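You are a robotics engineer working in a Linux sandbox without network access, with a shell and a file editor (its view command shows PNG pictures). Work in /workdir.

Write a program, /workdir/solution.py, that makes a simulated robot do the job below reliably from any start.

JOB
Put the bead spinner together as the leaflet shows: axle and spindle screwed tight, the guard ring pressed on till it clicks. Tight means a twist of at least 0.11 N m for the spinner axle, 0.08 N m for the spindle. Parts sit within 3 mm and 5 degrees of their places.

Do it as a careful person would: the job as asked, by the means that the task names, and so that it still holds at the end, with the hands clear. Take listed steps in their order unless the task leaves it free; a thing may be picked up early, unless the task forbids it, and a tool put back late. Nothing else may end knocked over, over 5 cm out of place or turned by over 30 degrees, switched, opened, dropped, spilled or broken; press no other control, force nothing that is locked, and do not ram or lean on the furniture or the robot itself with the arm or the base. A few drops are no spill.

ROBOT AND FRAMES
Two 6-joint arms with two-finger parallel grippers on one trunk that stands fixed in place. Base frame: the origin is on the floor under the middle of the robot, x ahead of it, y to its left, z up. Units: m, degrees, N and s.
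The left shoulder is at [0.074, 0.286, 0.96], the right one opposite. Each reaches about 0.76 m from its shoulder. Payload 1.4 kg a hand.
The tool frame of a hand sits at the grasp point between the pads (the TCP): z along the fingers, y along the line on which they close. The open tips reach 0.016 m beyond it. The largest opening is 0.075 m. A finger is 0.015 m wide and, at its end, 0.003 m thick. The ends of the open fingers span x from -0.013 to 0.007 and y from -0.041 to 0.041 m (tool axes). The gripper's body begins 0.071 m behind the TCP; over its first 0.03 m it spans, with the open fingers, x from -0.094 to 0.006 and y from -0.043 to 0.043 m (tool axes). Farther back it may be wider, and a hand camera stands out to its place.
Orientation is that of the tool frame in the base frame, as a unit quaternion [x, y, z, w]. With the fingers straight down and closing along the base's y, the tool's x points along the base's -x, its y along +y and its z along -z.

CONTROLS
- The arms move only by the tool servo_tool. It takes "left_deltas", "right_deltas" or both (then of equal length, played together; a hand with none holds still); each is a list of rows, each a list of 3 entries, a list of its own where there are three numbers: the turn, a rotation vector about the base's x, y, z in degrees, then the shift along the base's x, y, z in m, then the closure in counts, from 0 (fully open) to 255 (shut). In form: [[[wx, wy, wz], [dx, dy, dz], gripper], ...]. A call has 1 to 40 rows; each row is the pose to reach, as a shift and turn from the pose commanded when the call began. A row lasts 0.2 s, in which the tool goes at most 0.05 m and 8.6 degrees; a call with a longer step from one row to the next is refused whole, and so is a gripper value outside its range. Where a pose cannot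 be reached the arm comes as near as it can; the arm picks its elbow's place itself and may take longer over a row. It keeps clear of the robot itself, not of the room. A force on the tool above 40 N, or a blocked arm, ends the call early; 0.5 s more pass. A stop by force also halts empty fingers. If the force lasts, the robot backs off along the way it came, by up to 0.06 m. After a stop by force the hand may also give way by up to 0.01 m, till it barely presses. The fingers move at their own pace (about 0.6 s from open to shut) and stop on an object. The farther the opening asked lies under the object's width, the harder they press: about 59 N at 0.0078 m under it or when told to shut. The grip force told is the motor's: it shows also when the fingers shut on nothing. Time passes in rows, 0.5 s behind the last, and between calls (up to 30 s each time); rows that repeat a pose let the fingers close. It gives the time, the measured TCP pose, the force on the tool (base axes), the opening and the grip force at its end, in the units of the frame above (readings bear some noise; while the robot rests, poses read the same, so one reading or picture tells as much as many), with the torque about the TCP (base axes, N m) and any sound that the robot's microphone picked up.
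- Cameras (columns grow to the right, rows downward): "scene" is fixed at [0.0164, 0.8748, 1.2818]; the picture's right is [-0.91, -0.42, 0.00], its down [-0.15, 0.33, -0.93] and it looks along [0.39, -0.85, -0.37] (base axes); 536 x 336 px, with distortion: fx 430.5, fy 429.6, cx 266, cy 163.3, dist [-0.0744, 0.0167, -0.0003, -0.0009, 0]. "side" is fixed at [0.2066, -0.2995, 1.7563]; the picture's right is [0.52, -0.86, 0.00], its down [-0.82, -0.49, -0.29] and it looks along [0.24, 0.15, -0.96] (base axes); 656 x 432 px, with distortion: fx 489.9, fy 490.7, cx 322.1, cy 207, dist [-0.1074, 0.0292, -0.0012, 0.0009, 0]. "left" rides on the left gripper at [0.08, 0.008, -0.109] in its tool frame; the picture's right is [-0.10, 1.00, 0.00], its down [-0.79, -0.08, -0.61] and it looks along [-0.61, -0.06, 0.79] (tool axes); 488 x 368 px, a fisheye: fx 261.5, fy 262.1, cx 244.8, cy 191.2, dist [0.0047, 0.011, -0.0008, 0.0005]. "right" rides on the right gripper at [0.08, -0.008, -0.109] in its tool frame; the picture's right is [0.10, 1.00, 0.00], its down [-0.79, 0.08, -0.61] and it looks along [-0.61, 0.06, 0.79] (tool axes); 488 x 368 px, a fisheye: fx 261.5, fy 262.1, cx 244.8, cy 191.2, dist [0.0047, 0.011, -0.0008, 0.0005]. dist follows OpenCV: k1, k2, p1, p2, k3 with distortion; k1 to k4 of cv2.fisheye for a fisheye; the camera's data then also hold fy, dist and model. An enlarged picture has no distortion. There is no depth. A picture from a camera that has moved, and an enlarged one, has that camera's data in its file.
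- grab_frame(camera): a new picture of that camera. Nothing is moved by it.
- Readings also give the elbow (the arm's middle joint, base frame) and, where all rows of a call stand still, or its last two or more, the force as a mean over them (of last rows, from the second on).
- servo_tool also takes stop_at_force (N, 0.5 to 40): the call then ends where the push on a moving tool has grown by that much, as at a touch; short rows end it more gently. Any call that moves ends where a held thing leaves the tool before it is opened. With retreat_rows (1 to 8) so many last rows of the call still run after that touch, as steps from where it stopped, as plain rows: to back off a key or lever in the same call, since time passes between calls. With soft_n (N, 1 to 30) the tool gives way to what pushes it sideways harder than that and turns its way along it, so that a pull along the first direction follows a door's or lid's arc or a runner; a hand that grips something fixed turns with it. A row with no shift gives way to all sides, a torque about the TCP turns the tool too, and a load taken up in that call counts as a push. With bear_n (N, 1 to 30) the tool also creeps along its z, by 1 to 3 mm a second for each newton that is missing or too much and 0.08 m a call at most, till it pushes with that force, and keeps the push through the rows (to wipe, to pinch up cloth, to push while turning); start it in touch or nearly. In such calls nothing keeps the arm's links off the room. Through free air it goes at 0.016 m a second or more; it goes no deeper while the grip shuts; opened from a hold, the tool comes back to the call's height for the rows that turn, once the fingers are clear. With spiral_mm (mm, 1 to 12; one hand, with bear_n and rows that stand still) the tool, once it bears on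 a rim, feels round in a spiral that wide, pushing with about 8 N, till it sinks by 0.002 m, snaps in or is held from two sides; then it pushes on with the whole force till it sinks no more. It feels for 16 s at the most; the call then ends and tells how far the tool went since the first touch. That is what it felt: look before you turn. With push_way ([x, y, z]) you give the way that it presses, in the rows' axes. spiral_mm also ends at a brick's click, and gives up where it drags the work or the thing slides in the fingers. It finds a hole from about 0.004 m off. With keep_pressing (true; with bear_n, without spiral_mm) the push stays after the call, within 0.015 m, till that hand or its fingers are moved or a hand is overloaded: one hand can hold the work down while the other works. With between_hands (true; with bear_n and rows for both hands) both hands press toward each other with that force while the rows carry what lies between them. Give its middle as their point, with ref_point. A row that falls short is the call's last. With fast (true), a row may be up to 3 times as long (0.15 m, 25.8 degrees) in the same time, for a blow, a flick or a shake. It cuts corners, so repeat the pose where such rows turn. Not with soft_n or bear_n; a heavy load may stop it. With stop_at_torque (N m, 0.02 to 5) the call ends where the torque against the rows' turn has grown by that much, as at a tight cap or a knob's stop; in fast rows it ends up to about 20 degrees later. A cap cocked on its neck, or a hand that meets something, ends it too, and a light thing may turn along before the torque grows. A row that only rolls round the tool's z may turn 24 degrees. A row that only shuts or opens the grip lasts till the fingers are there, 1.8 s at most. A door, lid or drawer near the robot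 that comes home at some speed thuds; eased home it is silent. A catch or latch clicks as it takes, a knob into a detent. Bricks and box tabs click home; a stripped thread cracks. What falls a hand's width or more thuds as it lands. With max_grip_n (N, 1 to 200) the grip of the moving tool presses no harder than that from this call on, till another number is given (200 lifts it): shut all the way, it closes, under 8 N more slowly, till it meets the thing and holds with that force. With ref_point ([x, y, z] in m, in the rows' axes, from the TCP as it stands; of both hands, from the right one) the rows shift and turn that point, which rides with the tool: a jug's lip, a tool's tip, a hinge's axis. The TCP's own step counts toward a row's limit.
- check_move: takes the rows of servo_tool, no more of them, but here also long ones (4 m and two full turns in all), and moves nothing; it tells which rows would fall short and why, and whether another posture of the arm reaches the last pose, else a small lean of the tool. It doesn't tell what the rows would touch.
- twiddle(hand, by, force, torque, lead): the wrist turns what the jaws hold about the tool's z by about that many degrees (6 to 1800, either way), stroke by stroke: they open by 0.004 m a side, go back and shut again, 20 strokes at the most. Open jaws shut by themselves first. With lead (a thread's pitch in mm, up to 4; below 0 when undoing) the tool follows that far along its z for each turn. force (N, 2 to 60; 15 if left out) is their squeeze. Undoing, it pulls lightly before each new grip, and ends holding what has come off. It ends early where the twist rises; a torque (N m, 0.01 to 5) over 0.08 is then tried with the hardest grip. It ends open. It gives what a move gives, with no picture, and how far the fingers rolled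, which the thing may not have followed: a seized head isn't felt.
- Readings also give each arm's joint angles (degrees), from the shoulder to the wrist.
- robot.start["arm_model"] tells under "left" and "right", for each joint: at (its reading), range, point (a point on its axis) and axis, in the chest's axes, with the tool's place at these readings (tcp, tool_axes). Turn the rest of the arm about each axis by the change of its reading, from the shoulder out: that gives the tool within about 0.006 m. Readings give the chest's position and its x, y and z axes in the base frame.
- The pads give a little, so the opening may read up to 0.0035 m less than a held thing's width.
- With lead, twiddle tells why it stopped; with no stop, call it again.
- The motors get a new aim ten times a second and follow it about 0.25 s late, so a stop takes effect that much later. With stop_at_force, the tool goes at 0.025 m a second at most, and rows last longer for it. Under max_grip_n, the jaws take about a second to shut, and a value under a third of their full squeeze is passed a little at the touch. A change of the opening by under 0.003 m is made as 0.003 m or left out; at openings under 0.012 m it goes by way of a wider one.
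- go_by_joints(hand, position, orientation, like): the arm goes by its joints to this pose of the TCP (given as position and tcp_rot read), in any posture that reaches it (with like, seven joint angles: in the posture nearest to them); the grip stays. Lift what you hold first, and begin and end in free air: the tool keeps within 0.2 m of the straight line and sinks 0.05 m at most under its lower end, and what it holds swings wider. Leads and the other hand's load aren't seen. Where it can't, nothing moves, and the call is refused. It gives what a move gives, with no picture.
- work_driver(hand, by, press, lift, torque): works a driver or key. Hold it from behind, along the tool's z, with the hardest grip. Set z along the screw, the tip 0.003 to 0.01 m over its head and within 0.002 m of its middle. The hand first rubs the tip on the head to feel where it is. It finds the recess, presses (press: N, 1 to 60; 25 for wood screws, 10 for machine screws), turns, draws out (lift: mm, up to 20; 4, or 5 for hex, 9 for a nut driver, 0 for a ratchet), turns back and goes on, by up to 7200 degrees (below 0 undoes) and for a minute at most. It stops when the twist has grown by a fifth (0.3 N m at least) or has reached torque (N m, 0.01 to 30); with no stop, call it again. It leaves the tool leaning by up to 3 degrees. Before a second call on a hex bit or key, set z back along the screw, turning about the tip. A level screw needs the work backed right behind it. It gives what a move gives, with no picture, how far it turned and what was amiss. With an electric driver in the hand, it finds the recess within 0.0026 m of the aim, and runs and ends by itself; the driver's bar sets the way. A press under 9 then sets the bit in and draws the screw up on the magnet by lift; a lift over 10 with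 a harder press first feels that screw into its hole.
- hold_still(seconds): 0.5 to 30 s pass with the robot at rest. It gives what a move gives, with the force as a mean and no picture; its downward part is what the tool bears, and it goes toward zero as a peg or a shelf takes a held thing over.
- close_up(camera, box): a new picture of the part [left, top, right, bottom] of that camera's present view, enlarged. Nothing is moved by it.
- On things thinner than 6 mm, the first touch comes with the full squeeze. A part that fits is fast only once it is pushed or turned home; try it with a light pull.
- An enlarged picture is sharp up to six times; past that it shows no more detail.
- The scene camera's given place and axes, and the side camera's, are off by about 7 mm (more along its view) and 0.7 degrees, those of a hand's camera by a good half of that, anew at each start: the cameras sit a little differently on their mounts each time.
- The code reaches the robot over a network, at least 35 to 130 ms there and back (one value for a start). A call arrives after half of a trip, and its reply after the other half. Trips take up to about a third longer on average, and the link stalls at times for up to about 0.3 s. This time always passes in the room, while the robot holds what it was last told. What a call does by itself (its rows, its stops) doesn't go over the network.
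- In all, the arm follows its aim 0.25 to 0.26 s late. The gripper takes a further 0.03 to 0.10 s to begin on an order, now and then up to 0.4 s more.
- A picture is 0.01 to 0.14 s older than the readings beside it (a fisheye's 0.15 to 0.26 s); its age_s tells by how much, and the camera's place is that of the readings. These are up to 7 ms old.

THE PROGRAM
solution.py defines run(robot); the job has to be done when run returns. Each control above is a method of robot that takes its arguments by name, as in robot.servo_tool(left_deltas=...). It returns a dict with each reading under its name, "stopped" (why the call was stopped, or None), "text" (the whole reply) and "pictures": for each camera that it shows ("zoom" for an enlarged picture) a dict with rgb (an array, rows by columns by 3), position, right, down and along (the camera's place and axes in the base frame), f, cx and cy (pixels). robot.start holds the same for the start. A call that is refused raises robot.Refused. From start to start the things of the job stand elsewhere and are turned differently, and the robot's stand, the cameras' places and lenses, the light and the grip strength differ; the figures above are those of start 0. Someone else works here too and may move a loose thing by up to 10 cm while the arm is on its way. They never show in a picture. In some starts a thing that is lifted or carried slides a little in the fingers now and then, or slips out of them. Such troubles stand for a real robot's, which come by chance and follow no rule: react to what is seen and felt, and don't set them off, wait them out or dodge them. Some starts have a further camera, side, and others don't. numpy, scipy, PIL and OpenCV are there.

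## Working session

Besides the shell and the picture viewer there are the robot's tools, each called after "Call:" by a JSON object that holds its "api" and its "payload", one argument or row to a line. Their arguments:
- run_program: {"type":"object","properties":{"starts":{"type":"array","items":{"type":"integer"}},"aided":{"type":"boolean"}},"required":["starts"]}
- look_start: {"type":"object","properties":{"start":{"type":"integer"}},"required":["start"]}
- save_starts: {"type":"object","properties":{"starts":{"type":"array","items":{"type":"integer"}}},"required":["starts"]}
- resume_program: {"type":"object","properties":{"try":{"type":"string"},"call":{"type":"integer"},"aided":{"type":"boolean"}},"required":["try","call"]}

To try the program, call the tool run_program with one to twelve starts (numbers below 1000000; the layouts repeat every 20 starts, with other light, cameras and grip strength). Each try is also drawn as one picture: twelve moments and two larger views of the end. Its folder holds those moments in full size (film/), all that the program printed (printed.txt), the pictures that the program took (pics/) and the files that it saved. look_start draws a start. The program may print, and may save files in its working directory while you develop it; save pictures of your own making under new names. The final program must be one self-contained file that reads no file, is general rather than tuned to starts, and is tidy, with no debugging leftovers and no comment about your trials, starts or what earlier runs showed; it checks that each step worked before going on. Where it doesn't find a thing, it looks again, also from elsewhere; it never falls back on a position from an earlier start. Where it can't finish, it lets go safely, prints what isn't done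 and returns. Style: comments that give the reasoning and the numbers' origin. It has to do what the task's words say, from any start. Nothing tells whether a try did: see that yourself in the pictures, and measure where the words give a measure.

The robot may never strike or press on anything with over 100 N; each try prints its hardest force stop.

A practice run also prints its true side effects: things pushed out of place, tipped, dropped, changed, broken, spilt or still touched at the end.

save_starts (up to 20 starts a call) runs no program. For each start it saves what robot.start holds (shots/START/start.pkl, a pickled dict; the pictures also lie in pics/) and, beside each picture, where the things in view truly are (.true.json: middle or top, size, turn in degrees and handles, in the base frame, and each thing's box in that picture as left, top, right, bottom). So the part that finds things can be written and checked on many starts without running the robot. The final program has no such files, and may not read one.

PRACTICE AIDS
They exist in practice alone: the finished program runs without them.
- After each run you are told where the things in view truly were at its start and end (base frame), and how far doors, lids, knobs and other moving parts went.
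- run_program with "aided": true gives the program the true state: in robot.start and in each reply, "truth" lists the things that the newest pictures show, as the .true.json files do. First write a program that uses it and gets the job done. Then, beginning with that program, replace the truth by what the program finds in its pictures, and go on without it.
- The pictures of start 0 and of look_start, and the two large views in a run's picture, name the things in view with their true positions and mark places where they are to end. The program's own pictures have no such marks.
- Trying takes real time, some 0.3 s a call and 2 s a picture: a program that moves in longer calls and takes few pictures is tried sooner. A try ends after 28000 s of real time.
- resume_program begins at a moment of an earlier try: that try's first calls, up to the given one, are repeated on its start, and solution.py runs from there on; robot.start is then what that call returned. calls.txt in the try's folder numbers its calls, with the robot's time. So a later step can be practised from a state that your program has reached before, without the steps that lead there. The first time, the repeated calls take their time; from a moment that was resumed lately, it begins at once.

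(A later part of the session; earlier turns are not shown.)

```bash
cd /workdir && ls && wc -l src/*.py dev/*.py && cat mk.sh && cat src/a_geometry.py
```

```text
dev
mk.sh
mont.py
ov.sh
pics
runs
shots
show.py
solution.py
src
st_bowl.pkl
st_bowlhover.pkl
st_collar.pkl
st_holding.pkl
st_hover.pkl
st_hover22.pkl
st_hover29.pkl
st_hover45.pkl
st_in.pkl
st_on22.pkl
st_on29.pkl
st_on45.pkl
st_open.pkl
st_peck0.pkl
st_peck1.pkl
st_peck2.pkl
st_peck3.pkl
st_peck4.pkl
st_peck5.pkl
st_peck6.pkl
st_pinched.pkl
st_prepress.pkl
st_pressed.pkl
st_ring.pkl
st_s0.pkl
st_s1.pkl
st_s10.pkl
st_s11.pkl
st_s12.pkl
st_s13.pkl
st_s2.pkl
st_s3.pkl
st_s4.pkl
st_s5.pkl
st_s6.pkl
st_s7.pkl
st_s8.pkl
st_s9.pkl
st_seated.pkl
st_sgrip.pkl
st_shover.pkl
st_speck0.pkl
st_stack.pkl
st_t0.pkl
st_t1.pkl
st_t2.pkl
start0
tr.py
v
   167 src/a_geometry.py
   314 src/b_vision.py
    46 src/c_parts.py
   245 src/d_hands.py
    88 dev/base.py
    18 dev/body.py
    26 dev/cal.py
    25 dev/cal2.py
    19 dev/dbg.py
    14 dev/e1.py
    20 dev/e2.py
    25 dev/e3.py
    19 dev/e4.py
    13 dev/e5.py
    12 dev/fing.py
    70 dev/fing2.py
    33 dev/fit.py
    20 dev/kin.py
    95 dev/lab.py
    32 dev/off.py
     5 dev/p3.py
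     7 dev/p4.py
    14 dev/plot.py
    43 dev/prof.py
    20 dev/prof2.py
    19 dev/proto.py
    23 dev/reach.py
    20 dev/t.py
    12 dev/t1.py
    15 dev/x1.py
    24 dev/x10.py
    14 dev/x11.py
    20 dev/x12.py
    21 dev/x13.py
    13 dev/x14.py
    30 dev/x15.py
    19 dev/x16.py
    14 dev/x17.py
    24 dev/x18.py
    25 dev/x19.py
    17 dev/x2.py
    24 dev/x3.py
    12 dev/x4.py
    17 dev/x5.py
    33 dev/x6.py
    19 dev/x7.py
    20 dev/x8.py
    13 dev/x9.py
  1838 total
#!/bin/bash
cd /workdir; cat src/[a-z]_*.py dev/lab.py "$@" > solution.py; python -c "import ast;ast.parse(open('solution.py').read())"
import itertools

import cv2
import numpy as np
from scipy.spatial.transform import Rotation

MM = 0.001
TABLE = 0.74                      # height of the table top
X, Y, Z = np.eye(3)


class Trouble(Exception):
    """A step could not be done or did not pass its check."""


# ---------------------------------------------------------------- poses

def unit(v):
    return v / (np.linalg.norm(v, axis=-1, keepdims=True) + 1e-12)


def ramp(x, low, high):
    return np.clip((x - low) / (high - low), 0, 1)


def wrap(degrees):
    return (degrees + 180) % 360 - 180


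def rot(axis, degrees):
    x, y, z = unit(np.asarray(axis, float))
    k = np.array([[0, -z, y], [z, 0, -x], [-y, x, 0]])
    a = np.radians(degrees)
    return np.eye(3) + np.sin(a) * k + (1 - np.cos(a)) * k @ k


def rot_by(vector):
    """The turn of a rotation vector in degrees."""
    return rot(vector, np.linalg.norm(vector))


def turn_of(r):
    """The rotation vector, in degrees, of a turn."""
    return Rotation.from_matrix(r).as_rotvec(degrees=True)


def swing(a, b):
    """The least turn that takes direction a to direction b."""
    axis = np.cross(a, b)
    return rot(axis + 1e-9 * X, np.degrees(np.arctan2(np.linalg.norm(axis), np.dot(a, b))))


def angle(a, b):
    return np.degrees(np.arccos(np.clip(unit(a) @ unit(b), -1, 1)))


def bearing_of(v):
    return np.degrees(np.arctan2(v[1], v[0]))


def pose(p=(0, 0, 0), r=np.eye(3)):
    t = np.eye(4)
    t[:3, :3], t[:3, 3] = r, p
    return t


def inv(t):
    return pose(-t[:3, :3].T @ t[:3, 3], t[:3, :3].T)


def carry(t, points):
    return np.asarray(points) @ t[:3, :3].T + t[:3, 3]


def shifted(t, by):
    return pose(t[:3, 3] + by, t[:3, :3])


def raised(t, height):
    return shifted(t, height * Z)


def turned(t, r, about):
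    return pose(about + r @ (t[:3, 3] - about), r @ t[:3, :3])


def difference(a, b):
    """Shift (m) and turn (degrees) from pose a to pose b."""
    return np.r_[b[:3, 3] - a[:3, 3], turn_of(b[:3, :3] @ a[:3, :3].T)]


def moved(t, d):
    return pose(t[:3, 3] + d[:3], rot_by(d[3:]) @ t[:3, :3])


def leaning(heading, lean):
    """Tool axes with the closing line level. The fingers lean from straight down toward the
    heading; the camera is behind them and gets lower as the lean grows."""
    return rot(Z, heading) @ rot(Y, -lean) @ np.diag([-1.0, 1.0, -1.0])


# ---------------------------------------------------------------- the arms

# Link lengths and joint ranges as robot.start["arm_model"] gives them, without its fixed joint.
ARM_BASE = {"left": np.array([0.06, 0.3, 0.96]), "right": np.array([0.06, -0.3, 0.96])}
ARM_SIGN = {"left": -1, "right": 1}
SHOULDER, UPPER_ARM, FOREARM, WRIST_LINK = 0.02, 0.264, np.array([0.245, 0, 0.06]), 0.074
WRIST_TO_TCP = np.array([0.044, 0, 0.1663])
# The elbow's own range begins at 2; near there the arm is straight and cannot be steered.
JOINT_RANGE = np.array([[-148, 173], [-88, 118], [20, 175], [-88, 88], [2, 178], [-118, 118]])


def joints_for(side, t):
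    """Joint angles for a tool pose, or None where it is beyond the arm's length."""
    s, r = ARM_SIGN[side], t[:3, :3]
    wrist = t[:3, 3] - r @ WRIST_TO_TCP - ARM_BASE[side]
    yaw = bearing_of(wrist)
    r = rot(Z, -yaw) @ r
    across = np.degrees(np.arcsin(np.clip(r[1, 2], -1, 1)))
    pitch = np.arctan2(-r[0, 2], -r[2, 2])
    roll = bearing_of((rot(Y, np.degrees(pitch)) @ rot(X, across) @ leaning(0, 0)).T @ r[:, 0])
    out = np.hypot(*wrist[:2]) - SHOULDER + WRIST_LINK * np.sin(pitch)
    up = wrist[2] + WRIST_LINK * np.cos(pitch)
    span, fore = np.hypot(out, up), np.linalg.norm(FOREARM)
    if not 0.1 < span < UPPER_ARM + fore:
        return None
    shoulder = np.degrees(np.arctan2(out, up) - np.arccos(
        (UPPER_ARM ** 2 + span ** 2 - fore ** 2) / (2 * UPPER_ARM * span)))
    elbow = np.degrees(np.arctan2(FOREARM[2], FOREARM[0]) + np.arccos(
        (span ** 2 - UPPER_ARM ** 2 - fore ** 2) / (2 * UPPER_ARM * fore)))
    return np.array([s * yaw, shoulder, elbow, np.degrees(pitch) + 180 - shoulder - elbow,
                     90 - s * across, s * roll])


def chain(side, q):
    """The tool pose at these joint angles, and the places of elbow and the two wrist joints."""
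    s = ARM_SIGN[side]
    yaw, pitch = rot(Z, s * q[0]), rot(Y, q[1] + q[2] + q[3] - 180)
    links = np.cumsum([SHOULDER * X + rot(Y, q[1]) @ (UPPER_ARM * Z),
                       rot(Y, q[1] + q[2] - 90) @ FOREARM, pitch @ (-WRIST_LINK * Z)], axis=0)
    links = links @ yaw.T + ARM_BASE[side]
    r = yaw @ pitch @ rot(X, s * (90 - q[4])) @ leaning(0, 0) @ rot(Z, s * q[5])
    return pose(links[2] + r @ WRIST_TO_TCP, r), links


def joint_room(side, t):
    """Degrees left to the nearest joint limit at a tool pose; below 0 it is out of reach."""
    q = joints_for(side, t)
    return -90.0 if q is None else min((q - JOINT_RANGE[:, 0]).min(), (JOINT_RANGE[:, 1] - q).min())


# The finger plate in the tool frame: one edge is straight along z, the other sweeps back
# toward the gripper's body. Its back thickens from the thin end to the root.
TIP, FINGER_EDGE = 0.016, 0.007
FINGER_Z = np.array([-0.062, -0.048, -0.040, -0.022, TIP])
FINGER_SWEEP = np.array([-0.097, -0.097, -0.065, -0.040, -0.006])
FINGER_BACK = np.array([0.030, 0.024, 0.020, 0.011, 0.003])
WIDEST = 0.075


def in_gripper(p, opening, margin):
    """Whether points (tool frame) lie in the fingers or the body, grown by the margin."""
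    x, y, z = p[..., 0], np.abs(p[..., 1]) - opening / 2, p[..., 2]
    finger = ((z < TIP + margin) & (x < FINGER_EDGE + margin) & (y > -margin)
              & (x > np.interp(z - margin, FINGER_Z, FINGER_SWEEP))
              & (y < np.interp(z, FINGER_Z, FINGER_BACK) + margin))
    return np.where(z > FINGER_Z[0], finger, (x < FINGER_EDGE + margin) & (y < 0.04))
```

```bash
cd /workdir && cat src/b_vision.py src/c_parts.py
```

```text
# ---------------------------------------------------------------- pictures

# Colours are told by log(red / green) and log(blue / green), counted from the table's green.
# That takes out shade, exposure and each camera's cast. Given: the middle and the spread.
COLOURS = {"table": (0.0, 0.0, 0.08, 0.10), "grey": (0.24, 0.10, 0.11, 0.14),
           "dark wood": (0.57, -0.10, 0.18, 0.20), "pale wood": (0.50, -0.27, 0.13, 0.19),
           "brass": (0.50, -1.10, 0.22, 0.45), "red": (1.35, 0.05, 0.35, 0.25),
           "purple": (0.70, 0.85, 0.25, 0.35), "teal": (-1.15, -0.03, 0.50, 0.22)}


def likeness(features, colour):
    a, b, spread_a, spread_b = COLOURS[colour]
    d = ((features[..., 0] - a) / spread_a) ** 2 + ((features[..., 1] - b) / spread_b) ** 2
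    return 1 / (1 + (d / 2.5) ** 2)


def chroma(rgb):
    """The two colour ratios and, weighted low because shadows change it, the brightness."""
    log = np.log(rgb + 4)
    return np.dstack([log[..., 0] - log[..., 1], log[..., 2] - log[..., 1], 0.25 * log.mean(2)])


def table_tint(rgb):
    c = chroma(cv2.GaussianBlur(rgb.astype(np.float32), (0, 0), 1))
    green = (c[..., 0] < -0.06) & (c[..., 0] > -0.5) & (rgb[..., 1] > 50)
    return np.float32([*np.median(c[green][:, :2], axis=0), 0])


def sample(image, uv):
    """Values at pixel places of shape (rows, columns, 2)."""
    return cv2.remap(image, uv.astype(np.float32), None, cv2.INTER_LINEAR,
                     borderMode=cv2.BORDER_REPLICATE)


def camera_pose(picture):
    axes = np.c_[picture["right"], picture["down"], picture["along"]]
    return pose(picture["position"], Rotation.from_matrix(axes).as_matrix())


def to_pixels(lens, p):
    """Pixels of points in the camera's frame, for a fisheye picture or an enlarged one."""
    if lens.get("model") == "fisheye":
        r = np.hypot(p[..., 0], p[..., 1]) + 1e-12
        t = np.arctan2(r, p[..., 2])
        scale = t * np.polyval([*lens["dist"][::-1], 1], t * t) / r
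    else:
        scale = 1 / np.maximum(p[..., 2], 1e-3)
    return (p[..., :2] * (scale[..., None] * [lens["f"], lens.get("fy", lens["f"])])
            + [lens["cx"], lens["cy"]])


class View:
    """A hand camera's picture, with where camera and fingers were."""

    def __init__(self, picture, tint, tool, mount, opening):
        self.lens, self.tool, self.mount, self.opening = picture, tool, mount, opening
        self.rgb = cv2.GaussianBlur(picture["rgb"].astype(np.float32), (0, 0), 0.7)
        self.tint, self.features = tint, chroma(self.rgb) - tint
        self.size = np.array(self.rgb.shape[1::-1])

    @property
    def camera(self):
        return self.tool @ self.mount

    def pixels(self, points):
        return to_pixels(self.lens, carry(inv(self.camera), points))

    def pixel_size(self, point):
        return np.linalg.norm(point - self.camera[:3, 3]) / self.lens["f"]

    def shows(self, points, margin=1 * MM):
        """Whether points are in the picture and not behind the hand's own fingers."""
        uv = self.pixels(points)
        inside = ((uv > 3) & (uv < self.size - 4)).all(-1)
        if self.opening is None:
            return inside
        eye = self.mount[:3, 3]
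        rays = carry(inv(self.tool), points) - eye
        length = np.linalg.norm(rays, axis=-1, keepdims=True)
        steps = np.minimum(np.arange(0.08, 0.2, 2 * MM), length - 2 * margin)
        walk = eye + unit(rays)[:, None] * steps[..., None]
        return inside & ~in_gripper(walk, self.opening, margin).any(1)


# ---------------------------------------------------------------- shapes and their outlines

def circle(centre, radius, step):
    """Points of a level circle, the way along it and the way outward."""
    a = np.linspace(0, 2 * np.pi, max(12, int(2 * np.pi * radius / step)), endpoint=False)
    out = np.c_[np.cos(a), np.sin(a), 0 * a]
    return centre + radius * out, np.cross(Z, out), out


def line(a, b, out, step):
    n = max(1, round(np.linalg.norm(b - a) / step))
    s = (np.arange(n)[:, None] + 0.5) / n
    return a + s * (b - a), np.tile(unit(b - a), (n, 1)), np.tile(out, (n, 1))


def joined(pieces):
    """One list of points, ways along, ways out and colours from such pieces."""
    return (*(np.vstack([piece[k] for piece in pieces]) for k in range(3)),
            np.concatenate([[piece[3]] * len(piece[0]) for piece in pieces]))


class Lathe:
    """A turned part. Its section is a list of (radius, height, colour of the face that follows)
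    in mm, running anticlockwise. Marks are circles (radius, height, +1 if the named colour lies
    inside, colour) where the colour changes on an upper face."""

    def __init__(self, section, marks=()):
        self.section = np.array([row[:2] for row in section]) * MM
        self.colours = [row[2] for row in section]
        self.marks = marks
        self.radius, self.height = self.section.max(0)
        self.middle = self.height / 2 * Z
        self.size = np.hypot(2 * self.radius, self.height)
        self.solid = np.zeros((1100, 600), np.uint8)     # the section in cells of 0.1 mm
        cv2.fillPoly(self.solid, [np.int32(np.round(self.section * 1e4)) + [0, 1]], 1)

    def holds(self, p):
        r = np.clip(np.hypot(p[..., 0], p[..., 1]) * 1e4 + 0.5, 0, 599).astype(int)
        return self.solid[np.clip(p[..., 2] * 1e4 + 1.5, 0, 1099).astype(int), r] > 0

    def hides(self, points, eye):
        """Whether the part lies between these points and the eye."""
        way = unit(eye - points)
        first = np.maximum(((self.middle - points) * way).sum(1) - self.size / 2, 0)
        steps = first[:, None] + np.arange(0, self.size, 0.7 * MM)
        return self.holds(points[:, None] + way[:, None] * steps[..., None]).any(1)

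    def outline(self, eye, step):
        """The edges at which the part hides what is behind it, seen from the eye."""
        ends = np.roll(self.section, -1, axis=0)
        normals = unit((ends - self.section)[:, ::-1] * [1, -1])
        reach, side = np.hypot(*eye[:2]), np.arctan2(eye[1], eye[0])
        pieces = []
        for i, ((r, z), (r2, z2), (nr, nz)) in enumerate(zip(self.section, ends, normals)):
            if r > 0 and np.cross(np.r_[normals[i - 1], 0], [nr, nz, 0])[2] > 0.01:
                p, along, out = circle(z * Z, r, step)
                before, after = (n[0] * out + n[1] * Z for n in normals[[i - 1, i]])
                facing = [((eye - p) * n).sum(1) > 0 for n in (before, after)]
                for k in (0, 1):
                    edge = facing[k] & ~facing[1 - k]
                    pieces.append((p[edge], along[edge], unit(before + after)[edge],
                                   self.colours[i - 1 + k]))
            grazing = nr * r - nz * (eye[2] - z)
            if nr > 0 and abs(grazing) < nr * reach:
                for a in side + np.array([-1, 1]) * np.arccos(grazing / (nr * reach)):
                    out = np.array([np.cos(a), np.sin(a), 0])
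                    pieces.append((*line(r * out + z * Z, r2 * out + z2 * Z, nr * out + nz * Z,
                                         step), self.colours[i]))
        for r, z, way, colour in self.marks:
            p, along, out = circle(z * MM * Z, r * MM, step)
            pieces.append((p, along, way * out + Z * 1e-3 * unit(eye - p), colour))
        p, along, out, colours = joined([piece for piece in pieces if len(piece[0])])
        seen = ~self.hides(p + 0.3 * MM * out + 0.5 * MM * unit(eye - p), eye)
        return p[seen], along[seen], out[seen], colours[seen]


class Block:
    """A board that stands on z = 0. Marks are circles (x, y, radius, way, colour) on its top."""

    def __init__(self, size, colour, marks=()):
        self.half, self.colour, self.marks = np.array(size) * MM / 2, colour, marks
        self.height, self.middle = 2 * self.half[2], self.half[2] * Z
        self.size = 2 * np.linalg.norm(self.half)

    def outline(self, eye, step):
        pieces = []
        for a, b, c in ((0, 1, 2), (1, 2, 0), (2, 0, 1)):
            for sb, sc in itertools.product((-1, 1), repeat=2):
                out = sb * np.eye(3)[b] + sc * np.eye(3)[c]
                facing = (eye - self.middle) * out > self.half
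                if facing[b] != facing[c]:
                    mid, run = self.middle + out * self.half, self.half * np.eye(3)[a]
                    pieces.append((*line(mid - run, mid + run, out, step), self.colour))
        for x, y, r, way, colour in self.marks:
            p, along, out = circle(np.array([x * MM, y * MM, self.height]), r * MM, step)
            pieces.append((p, along, way * out, colour))
        return joined(pieces)


# ---------------------------------------------------------------- fitting a shape to a picture

class Fit:
    """The pose at which a shape's outline lies on the edges of a picture.

    It begins at a guess whose spread (m and degrees, as a covariance) tells how far off it may
    be. Support is the share of the outline that met an edge."""

    def __init__(self, view, shape, guess, spread, covers=()):
        self.view, self.shape, self.guess, self.covers = view, shape, guess, covers
        self.pose, self.support, self.count = guess, 0.0, 0
        self.prior, self.information = np.linalg.inv(spread), np.zeros((6, 6))
        pixel = view.pixel_size(carry(guess, shape.middle))
        self.step = max(4 * pixel, shape.size / 70)
        shift, turn = np.sqrt(np.diag(spread)).reshape(2, 3).max(1)
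        reach = np.clip(2.5 * shift / pixel, 6, 120)
        span = np.clip(max(reach / 2, np.radians(turn) * shape.size / pixel), 6, 30)
        if reach > 12:
            self.slide(reach, pixel)
        for span in (span, span, max(5, span / 2)):
            self.search(int(span))
        for span in (4, 3, 3):
            self.refine(span)

    def outline(self):
        """The visible outline: points, their pixels, outward normals there, and colours."""
        eye, r = self.view.camera[:3, 3], self.pose[:3, :3]
        p, along, out, colours = self.shape.outline(carry(inv(self.pose), eye), self.step)
        p = carry(self.pose, p)
        seen = self.view.shows(p)
        for shape, place in self.covers:
            seen &= ~shape.hides(carry(inv(place), p), carry(inv(place), eye))
        p, along, out = p[seen], along[seen] @ r.T, out[seen] @ r.T
        uv = self.view.pixels(p)
        normal = unit(self.view.pixels(p + 1e-5 * along) - uv)[:, ::-1] * [1, -1]
        normal *= np.sign(((self.view.pixels(p + 1e-5 * out) - uv) * normal).sum(1))[:, None]
        return p, uv, normal, colours[seen]

    def slopes(self, p, uv, normal):
        """How far each outline point moves outward, in pixels, as the pose changes."""
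        slope = np.stack([((self.view.pixels(p + 1e-5 * e) - uv) * normal).sum(1) * 1e5
                          for e in np.eye(3)], 1)
        return np.c_[slope, np.cross(p - self.pose[:3, 3], slope) * np.pi / 180]

    def contrast(self, uv, normal, colours, gap):
        """How well places look like an edge with the part's colour inside and another outside."""
        inner = sample(self.view.features, uv - gap * normal[:, None])
        outer = sample(self.view.features, uv + gap * normal[:, None])
        strength = np.linalg.norm(inner - outer, axis=2)
        strength /= np.hypot(strength, 0.25)
        for colour in set(colours):
            rows = colours == colour
            strength[rows] *= likeness(inner[rows], colour) * (1 - 0.5 * likeness(outer[rows], colour))
        return strength

    def slide(self, reach, pixel):
        """Try the outline all over the part of the picture where it may be."""
        p, uv, normal, colours = self.outline()
        if len(p) < 8:
            return
        pitch = max(1.5, reach / 20)
        line_of = np.arange(-reach, reach + 0.1, pitch)
        shifts = np.stack(np.meshgrid(line_of, line_of), -1).reshape(-1, 2)
        score = self.contrast(uv[:, None] + shifts, normal, colours, pitch + 1)
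        score = score.mean(0) * (1 - 0.2 * (shifts ** 2).sum(1) / reach ** 2)
        # The likeliest change of the pose that brings about the best shift in the picture.
        middle = p.mean(0)
        slope = self.slopes(np.array([middle] * 2), self.view.pixels(middle), np.eye(2))
        self.pose = moved(self.pose, np.linalg.solve(self.prior + slope.T @ slope,
                                                     slope.T @ shifts[score.argmax()]))

    def search(self, span):
        """Draw many small sets of edges near the outline, and keep the pose of the set that
        the rest of the outline agrees with best."""
        p, uv, normal, colours = self.outline()
        if len(p) < 8:
            return
        s = np.arange(-span, span + 1.0)
        profile = self.contrast(uv[:, None] + normal[:, None] * s[:, None], normal, colours, 2)
        peaks = profile * (profile >= cv2.dilate(profile, np.ones((1, 5))))
        chance = peaks.ravel().astype(float) ** 3 + 1e-12
        point, offset = np.divmod(np.random.default_rng(0).choice(
            chance.size, (600, 7), p=chance / chance.sum()), len(s))
        slope, off = self.slopes(p, uv, normal), difference(self.guess, self.pose)
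        rows = slope[point].transpose(0, 2, 1)
        steps = np.linalg.solve(rows @ slope[point] + self.prior,
                                rows @ s[offset][..., None] - (self.prior @ off)[:, None])[..., 0]
        steps[0] = 0
        near = np.pad(cv2.GaussianBlur(peaks, (7, 1), 1.3), ((0, 0), (1, 1))) / 0.31
        met = near[np.arange(len(p)), np.clip(np.round(steps @ slope.T) + span + 1, 0,
                                              len(s) + 1).astype(int)]
        doubt = (((steps + off) @ self.prior) * (steps + off)).sum(1)
        self.pose = moved(self.pose, steps[(met.mean(1) - 0.002 * doubt).argmax()])

    def edges(self, uv, normal, colours, span):
        """For each outline point, the distance along its normal to the best edge, if any."""
        s = np.arange(-span, span + 0.1, 0.5)
        strength = self.contrast(uv[:, None] + normal[:, None] * s[:, None], normal, colours, 2)
        best = (strength * (1 - 0.4 * (s / span) ** 2)).argmax(1)
        # Ratios of colours pull an edge toward its darker side, so it is placed by the plain values.
        s = s[best, None] + np.arange(-2.5, 2.6, 0.5)
        at = uv[:, None] + normal[:, None] * s[..., None]
        slope = ((sample(self.view.rgb, at + 0.75 * normal[:, None])
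                  - sample(self.view.rgb, at - 0.75 * normal[:, None])) ** 2).sum(2) ** 2 + 1e-9
        return (slope * s).sum(1) / slope.sum(1), strength[np.arange(len(uv)), best] > 0.12

    def refine(self, span):
        p, uv, normal, colours = self.outline()
        self.count, self.support = len(p), 0.0
        if len(p) < 8:
            return
        gap, found = self.edges(uv, normal, colours, span)
        slope = self.slopes(p, uv, normal)
        off, step = difference(self.guess, self.pose), np.zeros(6)
        for scale in (span, span / 2, span / 3, span / 4, span / 4):
            # Edges are good to half a pixel, and neighbours share their errors: the whole
            # outline counts as 60 measurements.
            weight = found / (1 + ((gap - slope @ step) / scale) ** 2) ** 2 * 240 / max(60, len(p))
            self.information = slope.T @ (weight[:, None] * slope)
            step = np.linalg.solve(self.information + self.prior,
                                   slope.T @ (weight * gap) - self.prior @ off)
        self.pose = moved(self.pose, step)
        self.support = np.mean(found & (np.abs(gap - slope @ step) < 1.3))


def spread(shift, turn, axes=np.eye(3)):
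    """The covariance of a pose that is so far off (m, degrees) along and about these axes."""
    both = np.kron(np.eye(2), axes)
    return both @ np.diag(np.r_[np.broadcast_to(shift, 3), np.broadcast_to(turn, 3)] ** 2) @ both.T


# ---------------------------------------------------------------- the parts

# Sizes in mm, as measured in enlarged pictures of the parts.
GREY, BRASS, DARK, PALE = "grey", "brass", "dark wood", "pale wood"
FOOT = Block((162, 116, 20.5), DARK, [(-23, 0, 7.25, 1, BRASS)])
INSERT, NEEDLE_HOLE = np.array([[-23, 0, 20.5], [63, 0, 20.5]]) * MM
RACK = Block((222, 36, 15), PALE)
# The polished shaft mirrors the table at its rim, so it looks a little thinner than it is.
AXLE = Lathe([(0, 0, GREY), (2.3, 0, GREY), (2.8, 0.6, GREY), (2.8, 9, BRASS), (11.6, 9, BRASS),
              (13, 10.2, BRASS), (13, 18.6, BRASS), (11.6, 19.8, BRASS), (5.8, 19.8, BRASS),
              (5.8, 22, BRASS), (3.5, 22, GREY), (3.5, 52, GREY), (2.3, 54, GREY), (0, 54, GREY)])
SPINDLE = Lathe([(0, 0, DARK), (11.4, 0, DARK), (12, 0.6, DARK), (12, 18.5, DARK), (7, 29.8, DARK),
                 (5.9, 67.6, DARK), (3.8, 72, DARK), (0, 72, DARK)])
BEARING = Lathe([(4.2, 0, GREY), (10.4, 0, GREY), (11, 0.6, GREY), (11, 6.4, GREY), (10.4, 7, GREY),
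                 (4.2, 7, GREY)], [(9.36, 7, 1, "red"), (5.93, 7, -1, "red")])
SLEEVE = Lathe([(4.2, 0, GREY), (7, 0, GREY), (7, 16, GREY), (4.7, 16, GREY), (4.2, 15.5, GREY)])
BOWL = Lathe([(r, z, PALE) for r, z in ((0, 0), (34, 0), (44.8, 5.3), (48.7, 13.3), (50, 17), (50, 33.8),
                                        (49.2, 34.6), (46.6, 34.6), (45.8, 33.8), (45.8, 20), (30, 8),
                                        (17, 8), (17, 46.8), (15.3, 48.5))]
             + [(2.9, 48.5, GREY), (2.9, 58.4, GREY), (2.3, 59, GREY), (0, 59, GREY)])
RING = Lathe([(r, z, "teal") for r, z in ((50.5, 0), (53.5, 0), (53.5, 8.9), (52.2, 10.4), (39.5, 12),
                                          (39.5, 23.9), (35.9, 23.9), (35.9, 6.2), (50.5, 6.6))])
NEEDLE = Lathe([(r, z, "purple") for r, z in ((0, 0), (6, 0), (6, 39.5), (3.5, 46), (0, 46))])


class Fingers:
    """The outline of both fingertips as their own camera sees it, in the tool frame."""

    # From the back of one finger over its end to the swept edge of its pad; y from the pad.
    CORNERS = np.array([(7, 13.05, -30), (7, 6.44, -14), (7, 3.99, 0), (7, 2.38, 9), (7, 1.16, 15.3),
                        (7, 0, 15.3), (-5.3, 0, 15.3), (-12.76, 0, 8), (-22.63, 0, -5),
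                        (-30.63, 0, -18)]) * MM
    middle, size = np.zeros(3), 0.09

    def __init__(self, opening):
        self.opening = opening

    def outline(self, eye, step):
        pieces = []
        for side in (1, -1):
            corners = (self.CORNERS + self.opening / 2 * Y) * [1, side, 1]
            for a, b in zip(corners, corners[1:]):
                pieces.append((*line(a, b, side * unit(np.cross(b - a, eye - a)), step), GREY))
        return joined(pieces)
```

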